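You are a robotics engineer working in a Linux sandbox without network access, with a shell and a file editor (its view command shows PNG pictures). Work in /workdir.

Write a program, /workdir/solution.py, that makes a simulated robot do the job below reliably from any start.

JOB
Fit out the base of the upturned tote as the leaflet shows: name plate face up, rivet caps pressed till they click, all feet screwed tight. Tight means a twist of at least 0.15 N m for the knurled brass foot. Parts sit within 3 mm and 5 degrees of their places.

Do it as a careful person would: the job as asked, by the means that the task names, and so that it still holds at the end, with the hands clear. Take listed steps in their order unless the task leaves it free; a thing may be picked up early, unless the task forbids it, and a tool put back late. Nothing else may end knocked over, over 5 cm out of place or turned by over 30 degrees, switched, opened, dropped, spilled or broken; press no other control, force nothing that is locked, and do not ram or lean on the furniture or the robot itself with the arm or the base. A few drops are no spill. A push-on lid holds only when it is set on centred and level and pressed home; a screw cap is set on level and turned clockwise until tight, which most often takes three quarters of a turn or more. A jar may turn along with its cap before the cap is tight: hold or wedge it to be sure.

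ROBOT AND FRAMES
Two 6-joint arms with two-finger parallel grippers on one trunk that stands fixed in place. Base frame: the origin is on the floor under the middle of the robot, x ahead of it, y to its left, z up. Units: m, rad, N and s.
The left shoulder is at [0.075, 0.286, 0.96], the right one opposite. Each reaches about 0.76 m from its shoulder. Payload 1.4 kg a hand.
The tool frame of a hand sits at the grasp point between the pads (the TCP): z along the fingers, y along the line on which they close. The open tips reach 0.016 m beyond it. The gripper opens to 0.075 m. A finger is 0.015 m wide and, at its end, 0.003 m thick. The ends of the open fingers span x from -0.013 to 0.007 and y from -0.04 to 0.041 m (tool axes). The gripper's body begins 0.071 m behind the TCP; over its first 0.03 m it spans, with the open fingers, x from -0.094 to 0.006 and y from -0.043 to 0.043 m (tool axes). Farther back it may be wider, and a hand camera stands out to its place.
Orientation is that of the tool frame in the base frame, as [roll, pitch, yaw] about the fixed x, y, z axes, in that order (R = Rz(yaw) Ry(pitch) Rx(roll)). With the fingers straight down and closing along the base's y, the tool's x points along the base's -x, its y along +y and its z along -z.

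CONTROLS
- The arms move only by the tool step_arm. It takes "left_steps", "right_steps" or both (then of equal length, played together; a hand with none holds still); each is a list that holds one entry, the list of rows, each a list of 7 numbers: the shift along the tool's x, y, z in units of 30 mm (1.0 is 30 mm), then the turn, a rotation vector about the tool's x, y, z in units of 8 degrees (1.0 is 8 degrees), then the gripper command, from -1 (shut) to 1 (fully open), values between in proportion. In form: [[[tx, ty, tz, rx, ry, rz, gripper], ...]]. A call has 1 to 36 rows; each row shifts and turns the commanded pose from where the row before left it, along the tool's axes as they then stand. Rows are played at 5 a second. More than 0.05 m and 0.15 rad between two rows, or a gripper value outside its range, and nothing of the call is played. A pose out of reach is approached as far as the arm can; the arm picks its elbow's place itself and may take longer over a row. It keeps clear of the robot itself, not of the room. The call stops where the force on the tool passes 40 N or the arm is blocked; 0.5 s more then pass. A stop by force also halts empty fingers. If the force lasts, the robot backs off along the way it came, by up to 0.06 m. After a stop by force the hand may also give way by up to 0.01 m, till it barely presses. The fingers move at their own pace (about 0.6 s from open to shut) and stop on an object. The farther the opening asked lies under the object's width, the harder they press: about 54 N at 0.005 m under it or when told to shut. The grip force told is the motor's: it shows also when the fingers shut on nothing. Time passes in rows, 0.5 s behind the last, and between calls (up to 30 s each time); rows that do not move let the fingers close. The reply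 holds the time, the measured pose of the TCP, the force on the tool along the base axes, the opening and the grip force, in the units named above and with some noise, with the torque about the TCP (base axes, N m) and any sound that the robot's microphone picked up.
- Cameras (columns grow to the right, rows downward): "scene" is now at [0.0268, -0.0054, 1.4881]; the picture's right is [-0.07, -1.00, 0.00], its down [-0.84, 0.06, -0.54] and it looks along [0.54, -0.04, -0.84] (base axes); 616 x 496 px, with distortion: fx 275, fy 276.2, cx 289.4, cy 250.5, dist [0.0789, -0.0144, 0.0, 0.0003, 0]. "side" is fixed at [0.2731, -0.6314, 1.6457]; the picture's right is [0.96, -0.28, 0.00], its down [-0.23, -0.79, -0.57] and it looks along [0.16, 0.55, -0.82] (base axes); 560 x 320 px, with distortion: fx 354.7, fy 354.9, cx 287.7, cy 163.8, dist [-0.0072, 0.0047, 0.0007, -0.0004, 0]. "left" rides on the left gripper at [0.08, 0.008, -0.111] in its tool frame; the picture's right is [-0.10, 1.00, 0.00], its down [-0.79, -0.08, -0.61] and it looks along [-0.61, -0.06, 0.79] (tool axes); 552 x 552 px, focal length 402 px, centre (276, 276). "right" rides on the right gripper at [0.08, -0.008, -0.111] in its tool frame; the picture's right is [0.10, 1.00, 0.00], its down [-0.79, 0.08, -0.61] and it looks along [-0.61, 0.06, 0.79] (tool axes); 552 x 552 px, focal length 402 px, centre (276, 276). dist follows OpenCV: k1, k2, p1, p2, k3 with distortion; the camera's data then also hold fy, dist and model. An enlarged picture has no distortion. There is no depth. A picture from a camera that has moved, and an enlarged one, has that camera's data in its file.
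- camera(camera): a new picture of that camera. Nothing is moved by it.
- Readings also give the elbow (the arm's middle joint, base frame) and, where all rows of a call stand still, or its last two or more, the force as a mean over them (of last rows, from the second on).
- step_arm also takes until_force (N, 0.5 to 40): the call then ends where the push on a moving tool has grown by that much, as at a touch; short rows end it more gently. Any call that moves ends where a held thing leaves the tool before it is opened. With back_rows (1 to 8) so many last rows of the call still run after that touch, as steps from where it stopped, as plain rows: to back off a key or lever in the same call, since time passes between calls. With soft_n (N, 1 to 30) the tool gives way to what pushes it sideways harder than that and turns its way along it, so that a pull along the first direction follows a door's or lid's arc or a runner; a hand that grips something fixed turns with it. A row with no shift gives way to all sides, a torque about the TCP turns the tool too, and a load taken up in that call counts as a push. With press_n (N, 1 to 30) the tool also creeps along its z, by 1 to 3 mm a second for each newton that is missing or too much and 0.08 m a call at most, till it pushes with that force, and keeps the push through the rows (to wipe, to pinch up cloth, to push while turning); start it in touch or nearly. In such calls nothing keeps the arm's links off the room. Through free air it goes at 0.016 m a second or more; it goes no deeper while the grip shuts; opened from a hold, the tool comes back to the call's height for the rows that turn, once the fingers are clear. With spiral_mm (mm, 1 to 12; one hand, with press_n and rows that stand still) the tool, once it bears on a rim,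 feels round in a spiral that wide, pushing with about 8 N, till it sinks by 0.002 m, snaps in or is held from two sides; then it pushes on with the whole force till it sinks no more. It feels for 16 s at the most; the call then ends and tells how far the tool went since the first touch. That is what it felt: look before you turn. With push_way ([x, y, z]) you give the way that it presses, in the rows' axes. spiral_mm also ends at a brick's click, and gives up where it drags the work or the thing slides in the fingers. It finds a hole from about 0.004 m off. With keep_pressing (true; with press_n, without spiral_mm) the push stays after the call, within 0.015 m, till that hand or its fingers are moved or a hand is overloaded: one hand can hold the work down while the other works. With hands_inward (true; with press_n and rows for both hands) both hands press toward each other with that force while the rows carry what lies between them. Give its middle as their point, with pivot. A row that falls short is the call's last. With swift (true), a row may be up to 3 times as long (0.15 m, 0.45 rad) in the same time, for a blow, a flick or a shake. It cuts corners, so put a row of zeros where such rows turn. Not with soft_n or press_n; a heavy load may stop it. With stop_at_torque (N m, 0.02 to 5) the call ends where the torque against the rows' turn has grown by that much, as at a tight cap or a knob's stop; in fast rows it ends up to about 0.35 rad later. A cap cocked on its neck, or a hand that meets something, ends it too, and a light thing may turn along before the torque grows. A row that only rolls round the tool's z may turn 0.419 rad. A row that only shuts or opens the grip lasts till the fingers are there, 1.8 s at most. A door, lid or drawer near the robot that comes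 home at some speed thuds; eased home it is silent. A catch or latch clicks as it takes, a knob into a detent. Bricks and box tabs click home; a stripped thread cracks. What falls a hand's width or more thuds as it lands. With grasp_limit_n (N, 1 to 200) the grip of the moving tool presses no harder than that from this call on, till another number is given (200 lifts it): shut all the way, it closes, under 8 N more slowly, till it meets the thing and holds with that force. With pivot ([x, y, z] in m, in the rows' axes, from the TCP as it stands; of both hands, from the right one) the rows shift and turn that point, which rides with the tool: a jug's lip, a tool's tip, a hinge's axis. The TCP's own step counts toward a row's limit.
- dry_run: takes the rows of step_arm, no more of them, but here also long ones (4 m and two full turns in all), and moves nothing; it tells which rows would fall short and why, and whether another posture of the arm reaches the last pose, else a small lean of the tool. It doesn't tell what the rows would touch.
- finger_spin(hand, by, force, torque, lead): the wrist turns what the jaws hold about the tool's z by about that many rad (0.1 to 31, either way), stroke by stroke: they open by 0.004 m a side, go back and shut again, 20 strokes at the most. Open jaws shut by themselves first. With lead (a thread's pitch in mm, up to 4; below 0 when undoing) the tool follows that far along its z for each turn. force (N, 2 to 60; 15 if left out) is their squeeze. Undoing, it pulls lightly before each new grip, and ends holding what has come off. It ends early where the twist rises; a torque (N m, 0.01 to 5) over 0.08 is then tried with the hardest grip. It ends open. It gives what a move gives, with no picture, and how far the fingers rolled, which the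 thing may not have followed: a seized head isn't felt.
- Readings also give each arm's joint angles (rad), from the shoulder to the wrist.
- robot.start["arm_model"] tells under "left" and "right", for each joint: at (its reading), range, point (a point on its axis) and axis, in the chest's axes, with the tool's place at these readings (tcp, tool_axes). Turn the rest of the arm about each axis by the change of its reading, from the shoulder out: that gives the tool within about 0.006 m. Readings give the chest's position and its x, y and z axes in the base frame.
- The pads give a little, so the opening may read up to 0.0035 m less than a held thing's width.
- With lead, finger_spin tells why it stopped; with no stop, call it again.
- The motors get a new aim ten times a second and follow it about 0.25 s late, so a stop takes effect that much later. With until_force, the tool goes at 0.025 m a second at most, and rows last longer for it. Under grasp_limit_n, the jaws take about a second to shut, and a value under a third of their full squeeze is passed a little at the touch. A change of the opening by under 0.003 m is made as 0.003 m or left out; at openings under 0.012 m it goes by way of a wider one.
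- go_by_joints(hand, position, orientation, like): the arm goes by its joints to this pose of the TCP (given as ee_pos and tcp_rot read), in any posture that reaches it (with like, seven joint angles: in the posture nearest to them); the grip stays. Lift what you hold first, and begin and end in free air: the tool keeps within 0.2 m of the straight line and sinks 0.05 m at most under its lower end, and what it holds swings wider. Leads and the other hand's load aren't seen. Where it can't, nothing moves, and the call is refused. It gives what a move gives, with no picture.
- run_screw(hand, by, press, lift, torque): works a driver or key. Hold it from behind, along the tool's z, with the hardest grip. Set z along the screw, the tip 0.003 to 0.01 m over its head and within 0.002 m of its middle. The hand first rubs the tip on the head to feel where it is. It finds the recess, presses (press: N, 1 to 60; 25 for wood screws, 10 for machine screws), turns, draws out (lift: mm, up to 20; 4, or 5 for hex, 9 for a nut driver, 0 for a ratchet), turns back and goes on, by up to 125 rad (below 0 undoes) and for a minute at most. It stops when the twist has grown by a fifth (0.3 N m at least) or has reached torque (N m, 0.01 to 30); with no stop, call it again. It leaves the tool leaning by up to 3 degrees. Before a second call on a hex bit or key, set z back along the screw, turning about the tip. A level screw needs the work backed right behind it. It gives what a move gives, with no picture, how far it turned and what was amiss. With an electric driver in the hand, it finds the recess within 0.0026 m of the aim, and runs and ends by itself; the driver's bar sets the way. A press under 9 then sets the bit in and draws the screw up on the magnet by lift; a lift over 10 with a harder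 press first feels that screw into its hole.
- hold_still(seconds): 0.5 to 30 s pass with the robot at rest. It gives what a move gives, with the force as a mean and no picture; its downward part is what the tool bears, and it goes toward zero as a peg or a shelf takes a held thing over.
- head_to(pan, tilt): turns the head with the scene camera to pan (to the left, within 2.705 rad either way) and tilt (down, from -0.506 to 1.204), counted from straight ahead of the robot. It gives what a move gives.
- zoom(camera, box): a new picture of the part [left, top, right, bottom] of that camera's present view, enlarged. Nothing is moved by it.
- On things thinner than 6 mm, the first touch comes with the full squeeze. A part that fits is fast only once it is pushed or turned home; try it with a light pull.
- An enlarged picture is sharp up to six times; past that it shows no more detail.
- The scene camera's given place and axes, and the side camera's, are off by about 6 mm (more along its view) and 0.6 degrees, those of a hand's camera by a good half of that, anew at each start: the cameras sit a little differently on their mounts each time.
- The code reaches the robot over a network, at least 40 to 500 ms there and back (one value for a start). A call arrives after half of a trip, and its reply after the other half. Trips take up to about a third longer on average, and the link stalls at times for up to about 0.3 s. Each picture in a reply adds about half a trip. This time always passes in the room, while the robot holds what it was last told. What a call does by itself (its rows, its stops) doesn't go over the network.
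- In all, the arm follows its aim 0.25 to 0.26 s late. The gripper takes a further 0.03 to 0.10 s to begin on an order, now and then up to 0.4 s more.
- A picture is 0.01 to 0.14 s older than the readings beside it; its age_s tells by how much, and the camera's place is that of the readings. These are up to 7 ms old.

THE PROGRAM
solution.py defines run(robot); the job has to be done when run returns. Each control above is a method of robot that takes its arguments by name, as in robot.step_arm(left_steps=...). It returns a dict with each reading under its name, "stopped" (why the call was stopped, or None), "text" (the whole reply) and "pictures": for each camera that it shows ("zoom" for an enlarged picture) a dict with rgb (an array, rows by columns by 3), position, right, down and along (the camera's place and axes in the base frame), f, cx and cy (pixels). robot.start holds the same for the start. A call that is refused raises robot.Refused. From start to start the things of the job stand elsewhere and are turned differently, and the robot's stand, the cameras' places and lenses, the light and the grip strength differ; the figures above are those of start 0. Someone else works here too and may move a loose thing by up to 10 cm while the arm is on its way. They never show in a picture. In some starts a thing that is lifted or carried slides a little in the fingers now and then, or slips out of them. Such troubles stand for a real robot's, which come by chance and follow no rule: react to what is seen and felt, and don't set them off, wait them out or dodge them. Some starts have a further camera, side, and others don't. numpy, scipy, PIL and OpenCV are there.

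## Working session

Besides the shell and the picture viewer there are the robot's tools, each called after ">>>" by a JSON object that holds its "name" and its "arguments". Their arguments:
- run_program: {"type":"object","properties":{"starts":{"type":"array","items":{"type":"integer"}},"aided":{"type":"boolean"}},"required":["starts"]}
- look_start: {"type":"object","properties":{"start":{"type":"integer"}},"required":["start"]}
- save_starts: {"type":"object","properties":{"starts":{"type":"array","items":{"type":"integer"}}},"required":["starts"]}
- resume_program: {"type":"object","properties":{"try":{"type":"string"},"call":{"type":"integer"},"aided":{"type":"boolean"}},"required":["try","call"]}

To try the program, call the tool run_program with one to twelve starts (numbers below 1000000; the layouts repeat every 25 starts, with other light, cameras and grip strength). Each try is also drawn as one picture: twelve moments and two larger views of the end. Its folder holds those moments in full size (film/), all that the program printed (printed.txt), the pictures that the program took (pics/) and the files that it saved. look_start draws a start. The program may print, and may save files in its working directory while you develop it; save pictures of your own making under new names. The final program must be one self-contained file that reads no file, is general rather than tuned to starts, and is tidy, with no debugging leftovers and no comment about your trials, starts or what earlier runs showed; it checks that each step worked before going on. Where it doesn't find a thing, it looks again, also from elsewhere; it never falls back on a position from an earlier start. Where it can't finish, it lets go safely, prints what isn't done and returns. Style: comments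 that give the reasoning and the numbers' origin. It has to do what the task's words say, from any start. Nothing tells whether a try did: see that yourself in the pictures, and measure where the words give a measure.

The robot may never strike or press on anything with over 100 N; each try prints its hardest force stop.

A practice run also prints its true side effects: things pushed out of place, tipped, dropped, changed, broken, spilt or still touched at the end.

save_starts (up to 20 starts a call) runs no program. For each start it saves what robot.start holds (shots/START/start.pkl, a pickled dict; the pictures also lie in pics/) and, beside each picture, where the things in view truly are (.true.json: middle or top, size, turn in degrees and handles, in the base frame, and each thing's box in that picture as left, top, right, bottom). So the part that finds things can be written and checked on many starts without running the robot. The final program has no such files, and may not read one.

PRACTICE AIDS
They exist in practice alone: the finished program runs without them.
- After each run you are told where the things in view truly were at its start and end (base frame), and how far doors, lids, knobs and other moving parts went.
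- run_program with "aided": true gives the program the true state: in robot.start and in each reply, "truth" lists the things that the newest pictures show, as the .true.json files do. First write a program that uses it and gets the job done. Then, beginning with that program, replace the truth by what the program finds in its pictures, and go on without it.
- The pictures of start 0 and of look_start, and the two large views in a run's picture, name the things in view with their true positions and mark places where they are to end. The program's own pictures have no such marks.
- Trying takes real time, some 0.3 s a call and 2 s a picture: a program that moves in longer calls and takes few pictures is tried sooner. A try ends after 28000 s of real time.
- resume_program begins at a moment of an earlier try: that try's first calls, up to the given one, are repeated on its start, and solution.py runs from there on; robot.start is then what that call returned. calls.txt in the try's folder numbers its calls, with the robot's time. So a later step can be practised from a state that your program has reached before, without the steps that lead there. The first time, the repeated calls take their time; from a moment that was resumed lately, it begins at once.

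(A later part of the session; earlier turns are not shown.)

View /workdir/tmp/a.png

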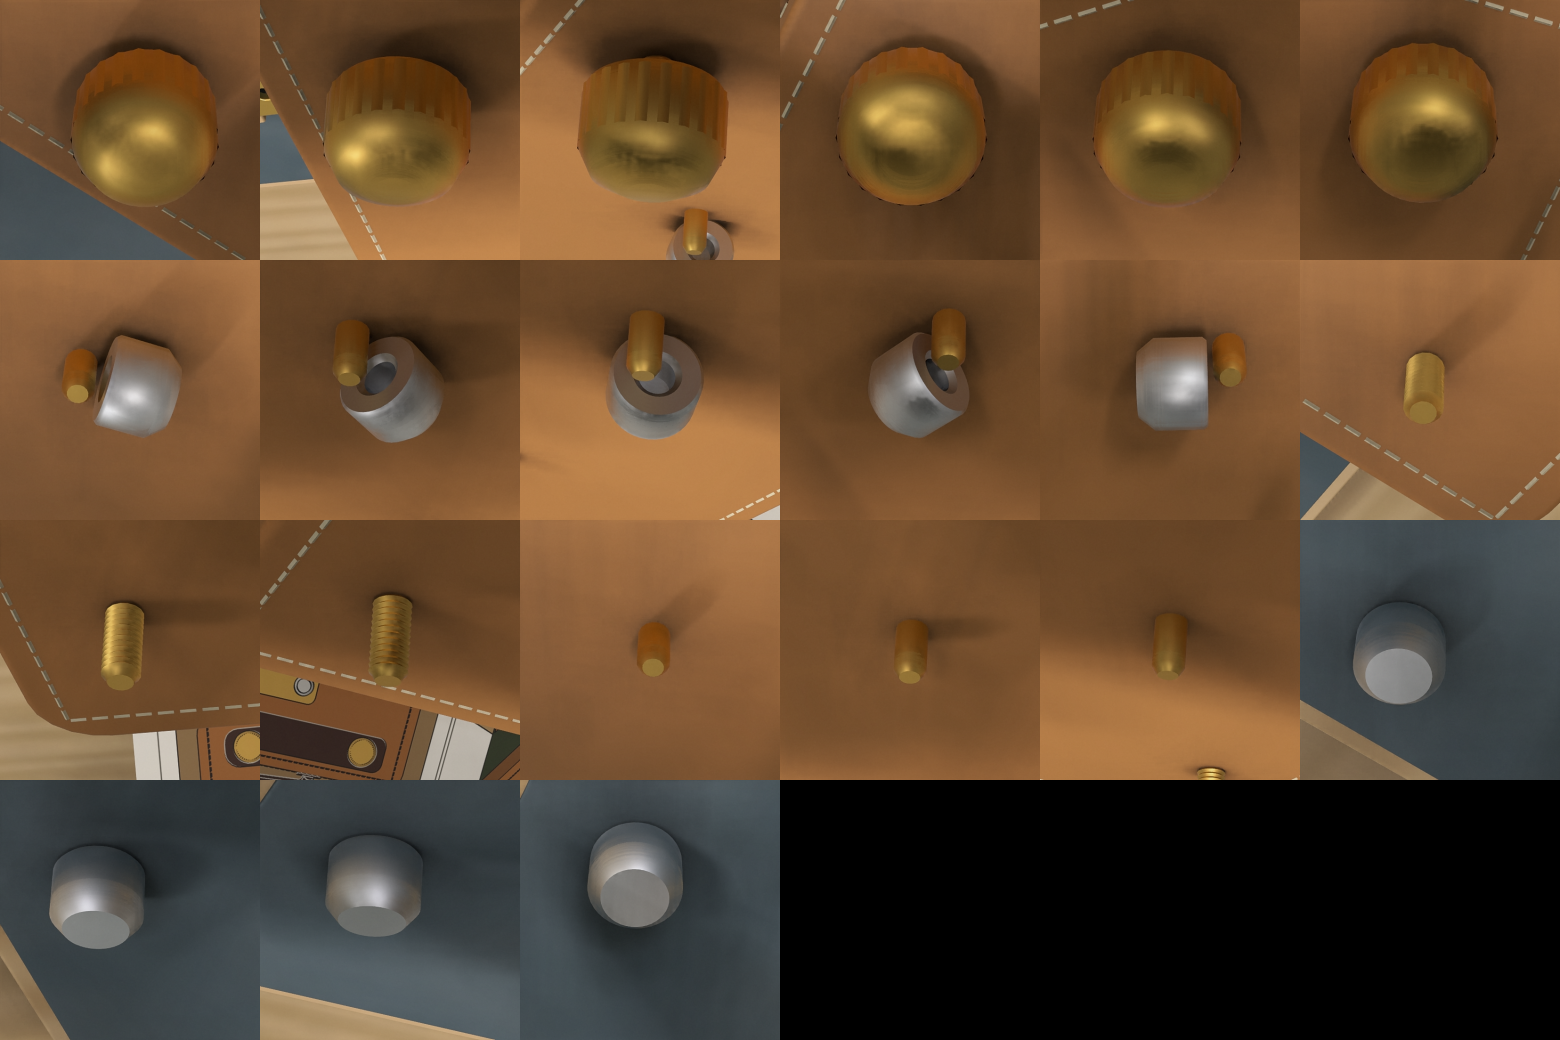

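```bash
cd /workdir; ls; wc -l src/*.py dev/*.py tools/*.py; cat src/a_geom.py src/b_dims.py src/c_view.py
```

```text
__pycache__
dev
lib.py
pics
runs
shots
solution.py
src
start0
tmp
tools
   77 src/a_geom.py
   21 src/b_dims.py
  154 src/c_view.py
  198 src/d_arm.py
   54 src/e_rig.py
  100 src/f_move.py
  130 src/g_parts.py
  136 dev/common.py
   23 dev/db.py
   26 dev/t1.py
   25 dev/t2.py
   19 dev/t3.py
   29 dev/t4.py
   24 dev/t5.py
    6 tools/build.py
   15 tools/mont.py
   10 tools/tab.py
 1047 total
import functools
import itertools

import cv2
import numpy as np
from scipy.optimize import least_squares
from scipy.spatial.transform import Rotation

HANDS = ("left", "right")
UP = np.array([0.0, 0.0, 1.0])
rad = np.radians


def vec(*values):
    return np.array(values, float)


def norm(v):
    return float(np.linalg.norm(v))


def unit(v):
    return np.asarray(v, float) / np.linalg.norm(v)


def rot(rotvec):
    return cv2.Rodrigues(np.asarray(rotvec, float))[0]


def rot_z(angle):
    return rot([0.0, 0.0, angle])


def rotvec(R):
    return Rotation.from_matrix(R).as_rotvec()


def frame(R=None, p=(0.0, 0.0, 0.0)):
    T = np.eye(4)
    if R is not None:
        T[:3, :3] = R
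    T[:3, 3] = p
    return T


def flat(x, y, z, yaw):
    """A level frame."""
    return frame(rot_z(yaw), (x, y, z))


def inv(T):
    return frame(T[:3, :3].T, -T[:3, :3].T @ T[:3, 3])


def apply(T, points):
    return np.asarray(points, float) @ T[:3, :3].T + T[:3, 3]


def nudge(x):
    """The small motion of a 6-vector: shift, then rotation vector."""
    return frame(rot(x[3:6]), x[:3])


def unnudge(T):
    return np.r_[T[:3, 3], rotvec(T[:3, :3])]


def shifted(T, by):
    return frame(T[:3, :3], T[:3, 3] + by)


def heading(T):
    return float(np.arctan2(T[1, 0], T[0, 0]))


def wrap(angle, period=2 * np.pi):
    return (angle + period / 2) % period - period / 2


# ---------------------------------------------------------------------------------------------------------------
# Sizes of the bench, the kit and the hand (m), measured in enlarged pictures. Where things stand is always looked up.
# ---------------------------------------------------------------------------------------------------------------
TABLE_Z = 0.740
BOARD_Z = 0.749
REST_Z = 0.757                      # top of the slats on which the plate and the runners wait
TOTE_Z = 0.8745                     # leather face of the tote; the tote's frame lies in its middle, x along its length
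BOARD_HALF = vec(0.370, 0.150)
TOTE_HALF = vec(0.120, 0.060)
PLINTH_HALF = vec(0.135, 0.078)     # the wooden plate under the tote
STITCH_HALF = vec(0.1142, 0.0545)   # the white seam round the leather face
STUDS = [vec(x, y, 0.0) for x in (0.086, -0.086) for y in (0.037, -0.037)]
POSTS = [vec(x, 0.0, 0.0) for x in (0.031, -0.031)]
STUD_HEIGHT, POST_HEIGHT = 0.0125, 0.0085

JAW_OPEN = 0.075
TIP_Z = 0.016                       # the fingers end this far beyond the TCP
TIP_CORNER = vec(0.007, 0.0016, 0.0135)  # corner of a fingertip nearest to the camera; y counts from the pad's face
DOWN = np.diag([-1.0, 1.0, -1.0])   # fingers down, camera on the robot's side


# ---------------------------------------------------------------------------------------------------------------
# Pictures
# ---------------------------------------------------------------------------------------------------------------
class View:
    """One picture, its camera, and colour maps that shadows hardly change.

    blue   = log(B/R): about -0.9 on leather, -0.55 on wood, 0 on grey things, +0.35 on the board.
    yellow = log(G/R) - 0.42 blue: near 0 on all of those and 0.1 to 0.25 on brass.
    """

    def __init__(self, picture):
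        self.rgb = np.asarray(picture["rgb"])
        axes = np.array([picture["right"], picture["down"], picture["along"]], float).T
        self.told = frame(Rotation.from_matrix(axes).as_matrix(), picture["position"])
        self.T = self.told              # replaced by the calibrated pose where there is one
        self.f = float(picture["f"])
        self.focal = vec(self.f, picture.get("fy", self.f))
        self.centre = vec(picture["cx"], picture["cy"]) - 0.5
        self.dist = np.array(picture.get("dist", np.zeros(5)), float)
        smooth = np.log(cv2.GaussianBlur(self.rgb.astype(np.float32) + 4, (0, 0), 0.7))
        self.light = smooth.mean(2)
        self.blue = smooth[..., 2] - smooth[..., 0]
        self.yellow = smooth[..., 1] - smooth[..., 0] - 0.42 * self.blue
        self.hidden = np.zeros(self.light.shape, np.uint8)

    def pixels(self, X):
        """Pixels of points in the camera's frame."""
        n = X[..., :2] / np.maximum(X[..., 2:], 1e-3)
        if self.dist.any():
            k1, k2, _, _, k3 = self.dist
            r2 = np.minimum((n ** 2).sum(-1, keepdims=True), 3.0)
            n = n * (1 + r2 * (k1 + r2 * (k2 + r2 * k3)))
        return n * self.focal + self.centre

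    def project(self, points):
        return self.pixels(apply(inv(self.T), points))

    def rays(self, uv):
        """Directions through pixels, in the camera's frame, scaled to z = 1."""
        n = (np.asarray(uv, float) - self.centre) / self.focal
        if self.dist.any():
            n = cv2.undistortPoints(n.reshape(-1, 1, 2), np.eye(3), self.dist).reshape(n.shape)
        return np.concatenate([n, np.ones_like(n[..., :1])], -1)

    def on_level(self, uv, z):
        """Where the rays through pixels meet the height z."""
        d = self.rays(uv) @ self.T[:3, :3].T
        return self.T[:3, 3] + d * (z - self.T[2, 3]) / np.minimum(d[..., 2:], -1e-3)

    def sample(self, image, uv):
        """Values of a map at a grid of pixels; NaN outside the picture."""
        uv = uv.astype(np.float32)
        return cv2.remap(image, uv[..., 0], uv[..., 1], cv2.INTER_LINEAR,
                         borderMode=cv2.BORDER_CONSTANT, borderValue=(np.nan,) * 4)


# Middle, direction, outward normal and half length of each side of the seam.
SEAM_SIDES = ([(vec(0, s * STITCH_HALF[1], 0), vec(1, 0, 0), vec(0, s, 0), STITCH_HALF[0]) for s in (1, -1)]
              + [(vec(s * STITCH_HALF[0], 0, 0), vec(0, 1, 0), vec(s, 0, 0), STITCH_HALF[1]) for s in (1, -1)])


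def seam_marks(view, C, reach, slant):
    """Points on the tote's seam as rows (side, x/z, y/z). C is the tote's supposed pose in the camera.

    The strip round each side is laid flat and searched, within reach (m) and slant (rad), for a pale ridge that has
    leather on both flanks. That rules out the leaflet's print and the second seam on the tote's wall.
    """
    marks = []
    step = 0.0002 if reach < 0.006 else 0.0005
    for side, (middle, along, out, half) in enumerate(SEAM_SIDES):
        t = np.arange(-half + 0.004, half - 0.004, 0.001)
        d = np.arange(-1, 1, step / (reach + half * slant + 0.005)) * (reach + half * slant + 0.005)
        uv = view.pixels(apply(C, middle + t[:, None, None] * along + d[None, :, None] * out))
        blue = cv2.blur(view.sample(view.blue, uv), (1, 5))
        near, far = round(0.0024 / step), round(0.0036 / step)
        flanks = np.array([np.roll(blue, k, 1) for k in (near, -near, far, -far)])
        with np.errstate(invalid="ignore"):
            ok = (flanks.max(0) < -0.5) & (np.ptp(flanks, axis=0) < 0.17) & (np.abs(view.sample(view.yellow, uv)) < 0.13)
        ok[:, :far] = ok[:, -far:] = False
        ridge = np.where(ok, np.clip(blue - flanks.max(0) - 0.03, 0, 0.25), 0).astype(np.float32)
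        best = (1.2, None, None)        # about 10 mm of clear seam
        for s in np.arange(-slant, slant + 1e-9, step / half):
            shear = np.float32([[1, s * 0.001 / step, s * t[0] / step], [0, 1, 0]])
            score = cv2.warpAffine(ridge, shear, ridge.shape[::-1], flags=cv2.INTER_LINEAR | cv2.WARP_INVERSE_MAP)
            score = score.sum(0) * (np.abs(d) <= reach)
            if score.max() > best[0]:
                best = (score.max(), s, d[score.argmax()])
        if best[1] is None:
            continue
        off = np.abs(d[None] - best[2] - best[1] * t[:, None])
        whole = (ok | (off > 0.0006)).all(1, keepdims=True)
        level = np.take_along_axis(flanks[:2].mean(0), off.argmin(1)[:, None], 1)
        weight = np.nan_to_num(np.where(whole & (off < 0.0016), np.clip(blue - level - 0.03, 0, None), 0))
        for i in range(0, len(t), 6):
            w = weight[i:i + 6]
            if (w.max(1) > 0.04).sum() >= 4:
                X = apply(C, middle + (along * (w.sum(1) @ t[i:i + 6]) + out * (w.sum(0) @ d)) / w.sum())
                marks.append((side, X[0] / X[2], X[1] / X[2]))
    return np.array(marks).reshape(-1, 3)


def seam_errors(marks, C, f):
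    """Pixel distances of the marks from the seam of a tote at C."""
    lines = np.array([np.cross(apply(C, middle), C[:3, :3] @ along) for middle, along, _, _ in SEAM_SIDES])
    lines = (lines / np.linalg.norm(lines[:, :2], axis=1)[:, None])[marks[:, 0].astype(int)]
    return ((lines[:, :2] * marks[:, 1:]).sum(1) + lines[:, 2]) * f


def fit_seam(view, C, rough):
    """The tote's pose in the camera and the information matrix of that pose, or None. C is the guess."""
    stages = [(0.030, 0.2)] * rough + [(0.008, 0.05), (0.002, 0.01)]
    doubt = vec(0.012, 0.012, 0.012, 0.06, 0.06, 0.06) if rough else vec(0.004, 0.004, 0.002, 0.005, 0.005, 0.02)
    x = np.zeros(6)
    for reach, slant in stages:
        marks = seam_marks(view, C @ nudge(x), reach, slant)
        if len(marks) < 8:
            return None
        x = least_squares(lambda x: np.r_[seam_errors(marks, C @ nudge(x), view.f) / 0.2, x / doubt], x,
                          x_scale=doubt, loss="soft_l1", f_scale=2, max_nfev=30).x
    C = C @ nudge(x)
    marks = marks[np.abs(seam_errors(marks, C, view.f)) < 0.6]
    seen = np.bincount(marks[:, 0].astype(int), minlength=4) >= 3
    marks = marks[seen[marks[:, 0].astype(int)]]
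    if seen.sum() < 2:
        return None
    errors = seam_errors(marks, C, view.f)
    J = np.array([seam_errors(marks, nudge(d * 1e-6) @ C, view.f) - errors for d in np.eye(6)]).T / 1e-6
    return C, J.T @ J / 0.2 ** 2, seen


def fingertips(view, M, width):
    """Rays to the corners of both fingertips, or None unless both stand out against leather. M: tool in the camera."""
    rays = []
    for side in (-1, 1):
        u, v = view.pixels(apply(M, TIP_CORNER * (1, side, 1) + (0, side * width / 2, 0))).round().astype(int)
        patch = view.rgb[v - 24:v + 32, u - 28:u + 28, 0].astype(np.float32)
        patch = cv2.resize(cv2.GaussianBlur(patch, (0, 0), 0.5), None, fx=8, fy=8, interpolation=cv2.INTER_CUBIC)
        grey = cv2.resize(view.blue[v - 24:v + 32, u - 28:u + 28], None, fx=8, fy=8) > -0.35
        dark = patch < 1.35 * np.percentile(patch[grey], 25) + 5 if grey.any() else grey
        _, labels = cv2.connectedComponents(cv2.morphologyEx((grey & dark).astype(np.uint8), cv2.MORPH_OPEN, np.ones((9, 9))))
        if not labels[-1].any():
            return None
        rows, columns = np.nonzero(labels == np.bincount(labels[-1][labels[-1] > 0]).argmax())
        top, middle = rows.min(), int(columns[rows < rows.min() + 16].mean())
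        if top < 56 or not 56 < middle < patch.shape[1] - 56 or grey[top - 56:top - 20, middle - 56:middle + 56].any():
            return None
        # The edge lies halfway between the brightness of the finger and that of the leather just beyond it.
        window = patch[top - 32:top + 48, middle - 48:middle + 48]
        rows, columns = np.nonzero(window < (np.median(window[:8]) + np.percentile(window, 5)) / 2)
        tip = vec(middle - 48 + columns[rows < rows.min() + 16].mean() + 0.5, top - 32 + rows.min()) / 8 - 0.5
        rays.append(view.rays(tip + (u - 28, v - 24)))
    return np.array(rays)
```

```bash
cd /workdir; cat src/d_arm.py src/e_rig.py src/f_move.py
```

```text
# ---------------------------------------------------------------------------------------------------------------
# Arms: kinematics, and calibration against the tote
# ---------------------------------------------------------------------------------------------------------------
JOINTS = [0, 1, 3, 4, 5, 6]         # the third of the seven readings is a dummy


def adjoint(T):
    """Carries a small motion (shift, turn) from the frame of T into the frame that T is given in."""
    R, p = T[:3, :3], T[:3, 3]
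    return np.block([[R, np.cross(p, R.T).T], [np.zeros((3, 3)), R]])


class Arm:
    """One arm. "Read" poses and angles are those of the motors; "true" ones have the calibrated error added.

    The error has 16 terms: six joint offsets, the sag per N m of the three pitch joints, the play of the first joint,
    and six for how the camera sits on the hand.
    """
    PRIOR = np.r_[np.zeros(6), rad([0.03, 0.2, 0.3, -0.12]), np.zeros(6)]
    SPREAD = np.r_[rad([1.0, 1.0, 2.5, 2.5, 2.5, 3.0]), rad([0.08, 0.3, 0.4, 0.04]), 0.004, 0.004, 0.008, rad([0.3] * 3)]

    def __init__(self, start, hand):
        model = start["arm_model"][hand]
        chest = frame(np.array(start["chest axes"], float).T, start["chest position"])
        self.hand = hand
        self.at = np.array(model["at"])[JOINTS]
        self.limits = np.array(model["range"])[JOINTS].T
        self.limits[0, 2] = 0.45        # the elbow is straight at 0.24, and near there it moves wildly for small steps
        self.points = apply(chest, np.array(model["point"])[JOINTS])
        self.axes = np.array([unit(chest[:3, :3] @ a) for a in np.array(model["axis"])[JOINTS]])
        self.tool_at = chest @ frame(Rotation.from_matrix(np.array(model["tool_axes"]).T).as_matrix(), model["tcp"])
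        self.base = self.points[0]
        self.error = self.PRIOR.copy()
        self.way = 0.0                  # the way the first joint last turned, which takes up its play
        self.q = None
        self.note(start)
        self.aim = self.read            # where the hand would rest if nothing held it
        self.jaw = min(self.width, JAW_OPEN) if start[hand + "_grasp_force"] < 5 else 0.0
        self.mount = inv(self.read) @ View(start["pictures"][hand]).told if hand in start["pictures"] else None

    def note(self, reply):
        q = np.array(reply[self.hand + "_joint angles"])[JOINTS]
        if self.q is not None:
            self.way = float(np.clip(self.way + (q[0] - self.q[0]) / abs(self.PRIOR[9]), -1, 1))
        self.q = q
        self.read = frame(Rotation.from_euler("xyz", reply[self.hand + "_tcp_rot"]).as_matrix(), reply[self.hand + "_ee_pos"])
        self.width = reply[self.hand + "_width"]
        self.squeeze = reply[self.hand + "_grasp_force"]
        self.force = np.array(reply.get(self.hand + "_mean force", reply[self.hand + "_wrist_force"]), float)
        self.torque = np.array(reply[self.hand + "_torque"], float)

    def chain(self, q):
        """The tool's pose, and a point and the axis of each joint."""
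        R, p = np.eye(3), np.zeros(3)
        points, axes = np.empty((6, 3)), np.empty((6, 3))
        for i in range(6):
            points[i], axes[i] = R @ self.points[i] + p, R @ self.axes[i]
            R = R @ rot(self.axes[i] * (q[i] - self.at[i]))
            p = points[i] - R @ self.points[i]
        return frame(R, p) @ self.tool_at, points, axes

    def error_map(self, q, way):
        """The matrix that turns the first ten error terms into errors of the joint angles."""
        tool, points, axes = self.chain(q)
        masses = [(1.2, (points[1] + points[2]) / 2), (1.0, (points[2] + points[3]) / 2),
                  (1.5, apply(tool, (-0.044, 0, -0.14)))]      # rough; the sag terms take up the scale
        B = np.eye(6, 10)
        for j in (1, 2, 3):
            moment = sum(m * (c - points[j]) for m, c in masses[j - 1:]) * 9.81
            B[j, 5 + j] = moment[0] * axes[j, 1] - moment[1] * axes[j, 0]
        B[0, 9] = way
        return B

    def true_angles(self, q, way=0.0):
        return q + self.error_map(q, way) @ self.error[:10]

    def true_pose(self, q, way=0.0):
        return self.chain(self.true_angles(q, way))[0]

    @property
    def correction(self):
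        """Takes read poses near the present one to true poses."""
        return self.true_pose(self.q, self.way) @ inv(self.chain(self.q)[0])

    @property
    def tool(self):
        return self.correction @ self.read

    @property
    def camera_in_tool(self):
        return self.mount @ nudge(self.error[10:])

    def solve(self, T, seed=None, margin=0.04):
        """Read joint angles that put the tool truly at T, or None if they lie within margin of a joint's end."""
        if seed is None:
            azimuth = np.arctan2(*(T[:3, 3] - 0.2 * T[:3, 2] - self.base)[1::-1])
            seed = vec(azimuth * self.axes[0, 2], 0.6, 1.4, 1.0, np.pi / 2, 0.0)
            tool, _, axes = self.chain(seed)
            own_x = tool[:3, :3].T @ T[:3, 0]
            seed[5] = np.clip(np.arctan2(own_x[1], own_x[0]) * (axes[5] @ tool[:3, 2]), -2, 2)
        q = np.array(seed, float)
        low, high = self.limits[0] + margin, self.limits[1] - margin
        last = np.inf
        for i in range(30):
            if i < 8:
                offset = self.true_angles(q) - q
            tool, points, axes = self.chain(q + offset)
            miss = np.r_[T[:3, 3] - tool[:3, 3], 0.3 * cv2.Rodrigues(T[:3, :3] @ tool[:3, :3].T)[0].ravel()]
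            if norm(miss) < 3e-5:
                return q
            if i > 4 and norm(miss) > 0.93 * last:
                return None
            last = norm(miss)
            J = np.vstack([np.cross(axes, tool[:3, 3] - points).T, 0.3 * axes.T])
            step = np.linalg.solve(J.T @ J + 1e-6 * np.eye(6), J.T @ miss)
            q = np.clip(q + step * min(1.0, 0.5 / np.abs(step).max()), low, high)
        return None


class Calibration:
    """Fits both arms' errors, the scene camera's error and the tote's place to all views of the seam and the fingers.

    The tote is level and its height known, so each view gives the camera's whole pose against it. A view is trusted to
    0.4 mm and 0.1 degrees at best, which is what the error terms leave unexplained.
    """
    SCENE_SPREAD = np.r_[0.005, 0.005, 0.012, rad([0.5] * 3)]
    UNEXPLAINED = np.diag(np.r_[[0.0004] * 3, rad([0.1] * 3)] ** 2)

    def __init__(self, arms):
        self.arms = arms
        self.scene = np.zeros(6)
        self.places = []                # (x, y, yaw) of the tote: a new entry each time it has been moved
        self.guesses = []
        self.views = []
        self.tips = []

    @property
    def tote(self):
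        x, y, yaw = self.places[-1]
        return flat(x, y, TOTE_Z, yaw)

    def new_place(self, T):
        self.places.append(vec(T[0, 3], T[1, 3], heading(T)))
        self.guesses.append(self.places[-1].copy())

    def add_view(self, view, C, information):
        weight = np.linalg.cholesky(np.linalg.inv(np.linalg.inv(information + np.eye(6)) + self.UNEXPLAINED)).T
        self.views.append((view.stance, view.told, len(self.places) - 1, inv(C), weight))

    def camera(self, stance, told):
        """The true pose of a camera, from where it is told to be and its arm's stance (None for the scene camera)."""
        if stance is None:
            return told @ nudge(self.scene)
        arm, B, q, read_back = stance
        return arm.chain(q + B @ arm.error[:10])[0] @ read_back @ told @ nudge(arm.error[10:])

    def update(self, rounds=3):
        column = {hand: 16 * i for i, hand in enumerate(HANDS)}
        prior = np.concatenate([Arm.PRIOR, Arm.PRIOR, np.zeros(6)] + self.guesses)
        spread = np.concatenate([Arm.SPREAD, Arm.SPREAD, self.SCENE_SPREAD] + [vec(0.02, 0.02, 0.1)] * len(self.places))
        z = np.concatenate([self.arms[hand].error for hand in HANDS] + [self.scene] + self.places)
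        for _ in range(rounds):
            rows, misses = [np.diag(1 / spread)], [(z - prior) / spread]
            for stance, told, place, C_back, weight in self.views:
                back = inv(self.camera(stance, told))
                into_camera = adjoint(back)
                x, y, yaw = self.places[place]
                J = np.zeros((6, len(z)))
                J[:, 38 + 3 * place:41 + 3 * place] = into_camera @ np.array(
                    [[1, 0, 0, 0, 0, 0], [0, 1, 0, 0, 0, 0], [y, -x, 0, 0, 0, 1]], float).T
                if stance is None:
                    J[:, 32:38] = -np.eye(6)
                else:
                    arm, B, q, _ = stance
                    _, points, axes = arm.chain(q + B @ arm.error[:10])
                    k = column[arm.hand]
                    J[:, k:k + 10] = -into_camera @ np.vstack([np.cross(points, axes).T, axes.T]) @ B
                    J[:, k + 10:k + 16] = -np.eye(6)
                miss = weight @ unnudge(back @ flat(x, y, TOTE_Z, yaw) @ C_back)
                trust = 1 / np.sqrt(1 + miss @ miss / 25)       # a view that fits badly counts for little
                rows.append(trust * weight @ J)
                misses.append(trust * miss)
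            for arm, width, rays in self.tips:
                for side, ray in zip((-1, 1), rays):
                    X = apply(inv(arm.camera_in_tool), TIP_CORNER * (1, side, 1) + (0, side * width / 2, 0))
                    across = np.c_[np.eye(2), -ray[:2]] / 0.00015
                    J = np.zeros((2, len(z)))
                    J[:, column[arm.hand] + 10:column[arm.hand] + 16] = across @ np.c_[-np.eye(3), np.cross(X, np.eye(3)).T]
                    trust = 1 / np.sqrt(1 + norm(across @ X) ** 2 / 25)
                    rows.append(trust * J)
                    misses.append(trust * across @ X)
            z -= np.linalg.lstsq(np.vstack(rows), np.concatenate(misses), rcond=None)[0]
            for hand in HANDS:
                self.arms[hand].error = z[column[hand]:column[hand] + 16].copy()
            self.scene = z[32:38].copy()
            self.places = list(z[38:].reshape(-1, 3).copy())


# ---------------------------------------------------------------------------------------------------------------
# The robot's controls
# ---------------------------------------------------------------------------------------------------------------
class Rig:
    """Thin layer over the robot: keeps the arms' readings, turns poses into rows, and gives calibrated views."""

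    def __init__(self, robot):
        self.robot = robot
        self.arms = {hand: Arm(robot.start, hand) for hand in HANDS}
        self.calibration = Calibration(self.arms)
        self.reply = robot.start

    def call(self, control, **arguments):
        self.reply = getattr(self.robot, control)(**arguments)
        for arm in self.arms.values():
            if arm.hand + "_ee_pos" in self.reply:
                arm.note(self.reply)
        return self.reply

    def play(self, arm, path, jaws=None, **options):
        """Steps the commanded pose as the path steps from its first pose. Returns why it stopped, or None."""
        rows = []
        for i in range(1, len(path)):
            step = unnudge(inv(path[i - 1]) @ path[i])
            arm.jaw = arm.jaw if jaws is None else jaws[i - 1]
            rows.append([*map(float, step[:3] / 0.03), *map(float, step[3:] / rad(8)), 2 * float(arm.jaw) / JAW_OPEN - 1])
        for i in range(0, len(rows), 36):
            stopped = self.call("step_arm", **{arm.hand + "_steps": [rows[i:i + 36]]}, **options)["stopped"]
            if stopped:
                return stopped
        return None

    def look(self, camera, box=None):
        if box is None:
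            view = View(self.robot.camera(camera=camera)["pictures"][camera])
        else:
            view = View(self.robot.zoom(camera=camera, box=[int(b) for b in box])["pictures"]["zoom"])
        view.stance = None
        if camera in self.arms:
            arm = self.arms[camera]
            if arm.mount is None:
                arm.mount = inv(arm.read) @ view.told
            view.stance = (arm, arm.error_map(arm.q, arm.way), arm.q, inv(arm.chain(arm.q)[0]))
        view.T = self.calibration.camera(view.stance, view.told)
        return view


def line(A, B, step=0.03, turn=0.12):
    """Poses from A to B, both included, with the TCP on a straight line."""
    shift, spin = B[:3, 3] - A[:3, 3], rotvec(A[:3, :3].T @ B[:3, :3])
    n = max(1, int(np.ceil(max(norm(shift) / step, norm(spin) / turn) - 1e-9)))
    return [frame(A[:3, :3] @ rot(spin * i / n), A[:3, 3] + shift * i / n) for i in range(n + 1)]


# ---------------------------------------------------------------------------------------------------------------
# Free room, and moves through it
# ---------------------------------------------------------------------------------------------------------------
class Trouble(Exception):
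    """A step did not come out as it should."""


def attitude(yaw, lean=0.0, tilt=0.0):
    """A hand that points down with its camera behind it as seen along yaw. Lean turns it about the closing line, so
    that the fingers point ahead and the camera sinks; tilt lifts one finger against the other."""
    return rot_z(yaw) @ rot([tilt, 0, 0]) @ rot([0, -lean, 0]) @ DOWN


@functools.lru_cache(maxsize=None)
def hand_hull(width):
    """Balls (x, y, z, radius) on the outside of the hand, in the tool's frame."""
    balls = []
    for side in (-1, 1):
        for z in np.arange(TIP_Z, -0.05, -0.008):
            back = np.interp(z, (-0.047, -0.030, TIP_Z), (-0.085, -0.045, -0.006))
            thick = np.interp(z, (-0.040, TIP_Z), (0.035, 0.003))
            balls += [(x, side * (width / 2 + y), z, 0) for x in np.linspace(back, 0.007, 3) for y in (0, thick)]
        rail = max(0.050, width / 2 + 0.035)
        balls += [(x, side * y, z, 0) for x in np.linspace(-0.094, 0.006, 5) for y in np.linspace(0.01, rail, 3)
                  for z in (-0.055, -0.085)]
    balls += [(-0.044, 0, z, 0.034) for z in (-0.10, -0.13)]
    balls += [(0.083, 0, -0.113, 0.023), (0.05, 0, -0.113, 0.010), (0.02, 0, -0.113, 0.010)]     # camera and its rod
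    return np.array(balls)


def arm_hull(arm, q, width, load=None):
    """Balls round the hand, what it carries (balls in the tool's frame), the wrist and the forearm."""
    tool, joints, _ = arm.chain(arm.true_angles(q))
    hand = hand_hull(round(width, 3)) if load is None else np.vstack([hand_hull(round(width, 3)), load])
    links = [joints[4], joints[5]] + [joints[3] + (joints[2] - joints[3]) * t for t in np.linspace(0, 1, 5)]
    return np.vstack([np.c_[apply(tool, hand[:, :3]), hand[:, 3]], np.c_[links, [0.048] * len(links)]])


def box(T, half, low, high):
    """An upright box round the level frame T, from the height low to high, as (frame's inverse, half sizes)."""
    return inv(flat(T[0, 3], T[1, 3], (low + high) / 2, heading(T))), vec(half[0], half[1], (high - low) / 2)


def gap(balls, boxes):
    """The least distance between balls and boxes; below zero where they overlap."""
    frames, halves = np.array([b[0] for b in boxes]), np.array([b[1] for b in boxes])
    beyond = np.abs(balls[:, :3] @ frames[:, :3, :3].transpose(0, 2, 1) + frames[:, None, :3, 3]) - halves[:, None]
    distance = np.sqrt((np.maximum(beyond, 0) ** 2).sum(2)) + np.minimum(beyond.max(2), 0)
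    return float((distance - balls[:, 3]).min())


# The robot's own deck, and side walls that keep the arms over the bench.
FENCE = [box(flat(-0.06, 0, 0, 0), (0.20, 0.45), 0.5, 0.91),
         box(flat(0.4, 0.76, 0, 0), (1.0, 0.2), 0.5, 1.6), box(flat(0.4, -0.92, 0, 0), (1.0, 0.2), 0.5, 1.6)]


def raised(arm, q, height):
    """Joint angles with the TCP straight over its place at q, the hand leaning outward as far as reach demands."""
    T = arm.true_pose(q)
    if T[2, 3] >= height:
        return q
    outward = np.cross(unit((T[:3, 3] - arm.base) * (1, 1, 0)), UP)
    for lean in rad(np.arange(0, 50, 6)):
        found = arm.solve(frame(rot(outward * lean) @ T[:3, :3], (T[0, 3], T[1, 3], height)), q)
        if found is not None:
            return found
    return None


def joint_path(stations):
    """Even joint steps through the stations, small enough for one row each."""
    path = [stations[0]]
    for a, b in zip(stations, stations[1:]):
        d = np.abs(b - a)
        n = int(np.ceil(max((d @ (0.6, 0.6, 0.45, 0.25, 0.2, 0.05)) / 0.045, (d[[0, 4, 5]].sum() + abs(sum((b - a)[1:4]))) / 0.13)))
        path += [a + (b - a) * i / n for i in range(1, n + 1)]
    return path


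def plan_route(arm, goal, boxes, width, load=None):
    """The lowest joint path to the goal that keeps 25 mm clear (near its ends: as clear as they are), or None."""
    ends = [(arm.true_pose(q)[:3, 3], gap(arm_hull(arm, q, width, load), boxes)) for q in (arm.q, goal)]

    def free(q):
        tcp = arm.true_pose(q)[:3, 3]
        wanted = min([0.025] + [room - 0.003 + 0.1 * norm(tcp - end) for end, room in ends])
        return gap(arm_hull(arm, q, width, load), boxes) >= wanted

    for height in (0.0, 0.80, 0.84, 0.92, 0.95, 0.98, 1.01, 1.05):
        over = [raised(arm, q, height) for q in (arm.q, goal)]
        if over[0] is None or over[1] is None:
            continue
        halfway = [raised(arm, q, (end[2] + height) / 2) for q, (end, _) in zip((arm.q, goal), ends)]
        stations = [q for q in (arm.q, halfway[0], over[0], over[1], halfway[1], goal) if q is not None]
        path = joint_path(stations)
        if all(free(q) for q in path[1:-1]):
            return path
    return None
```

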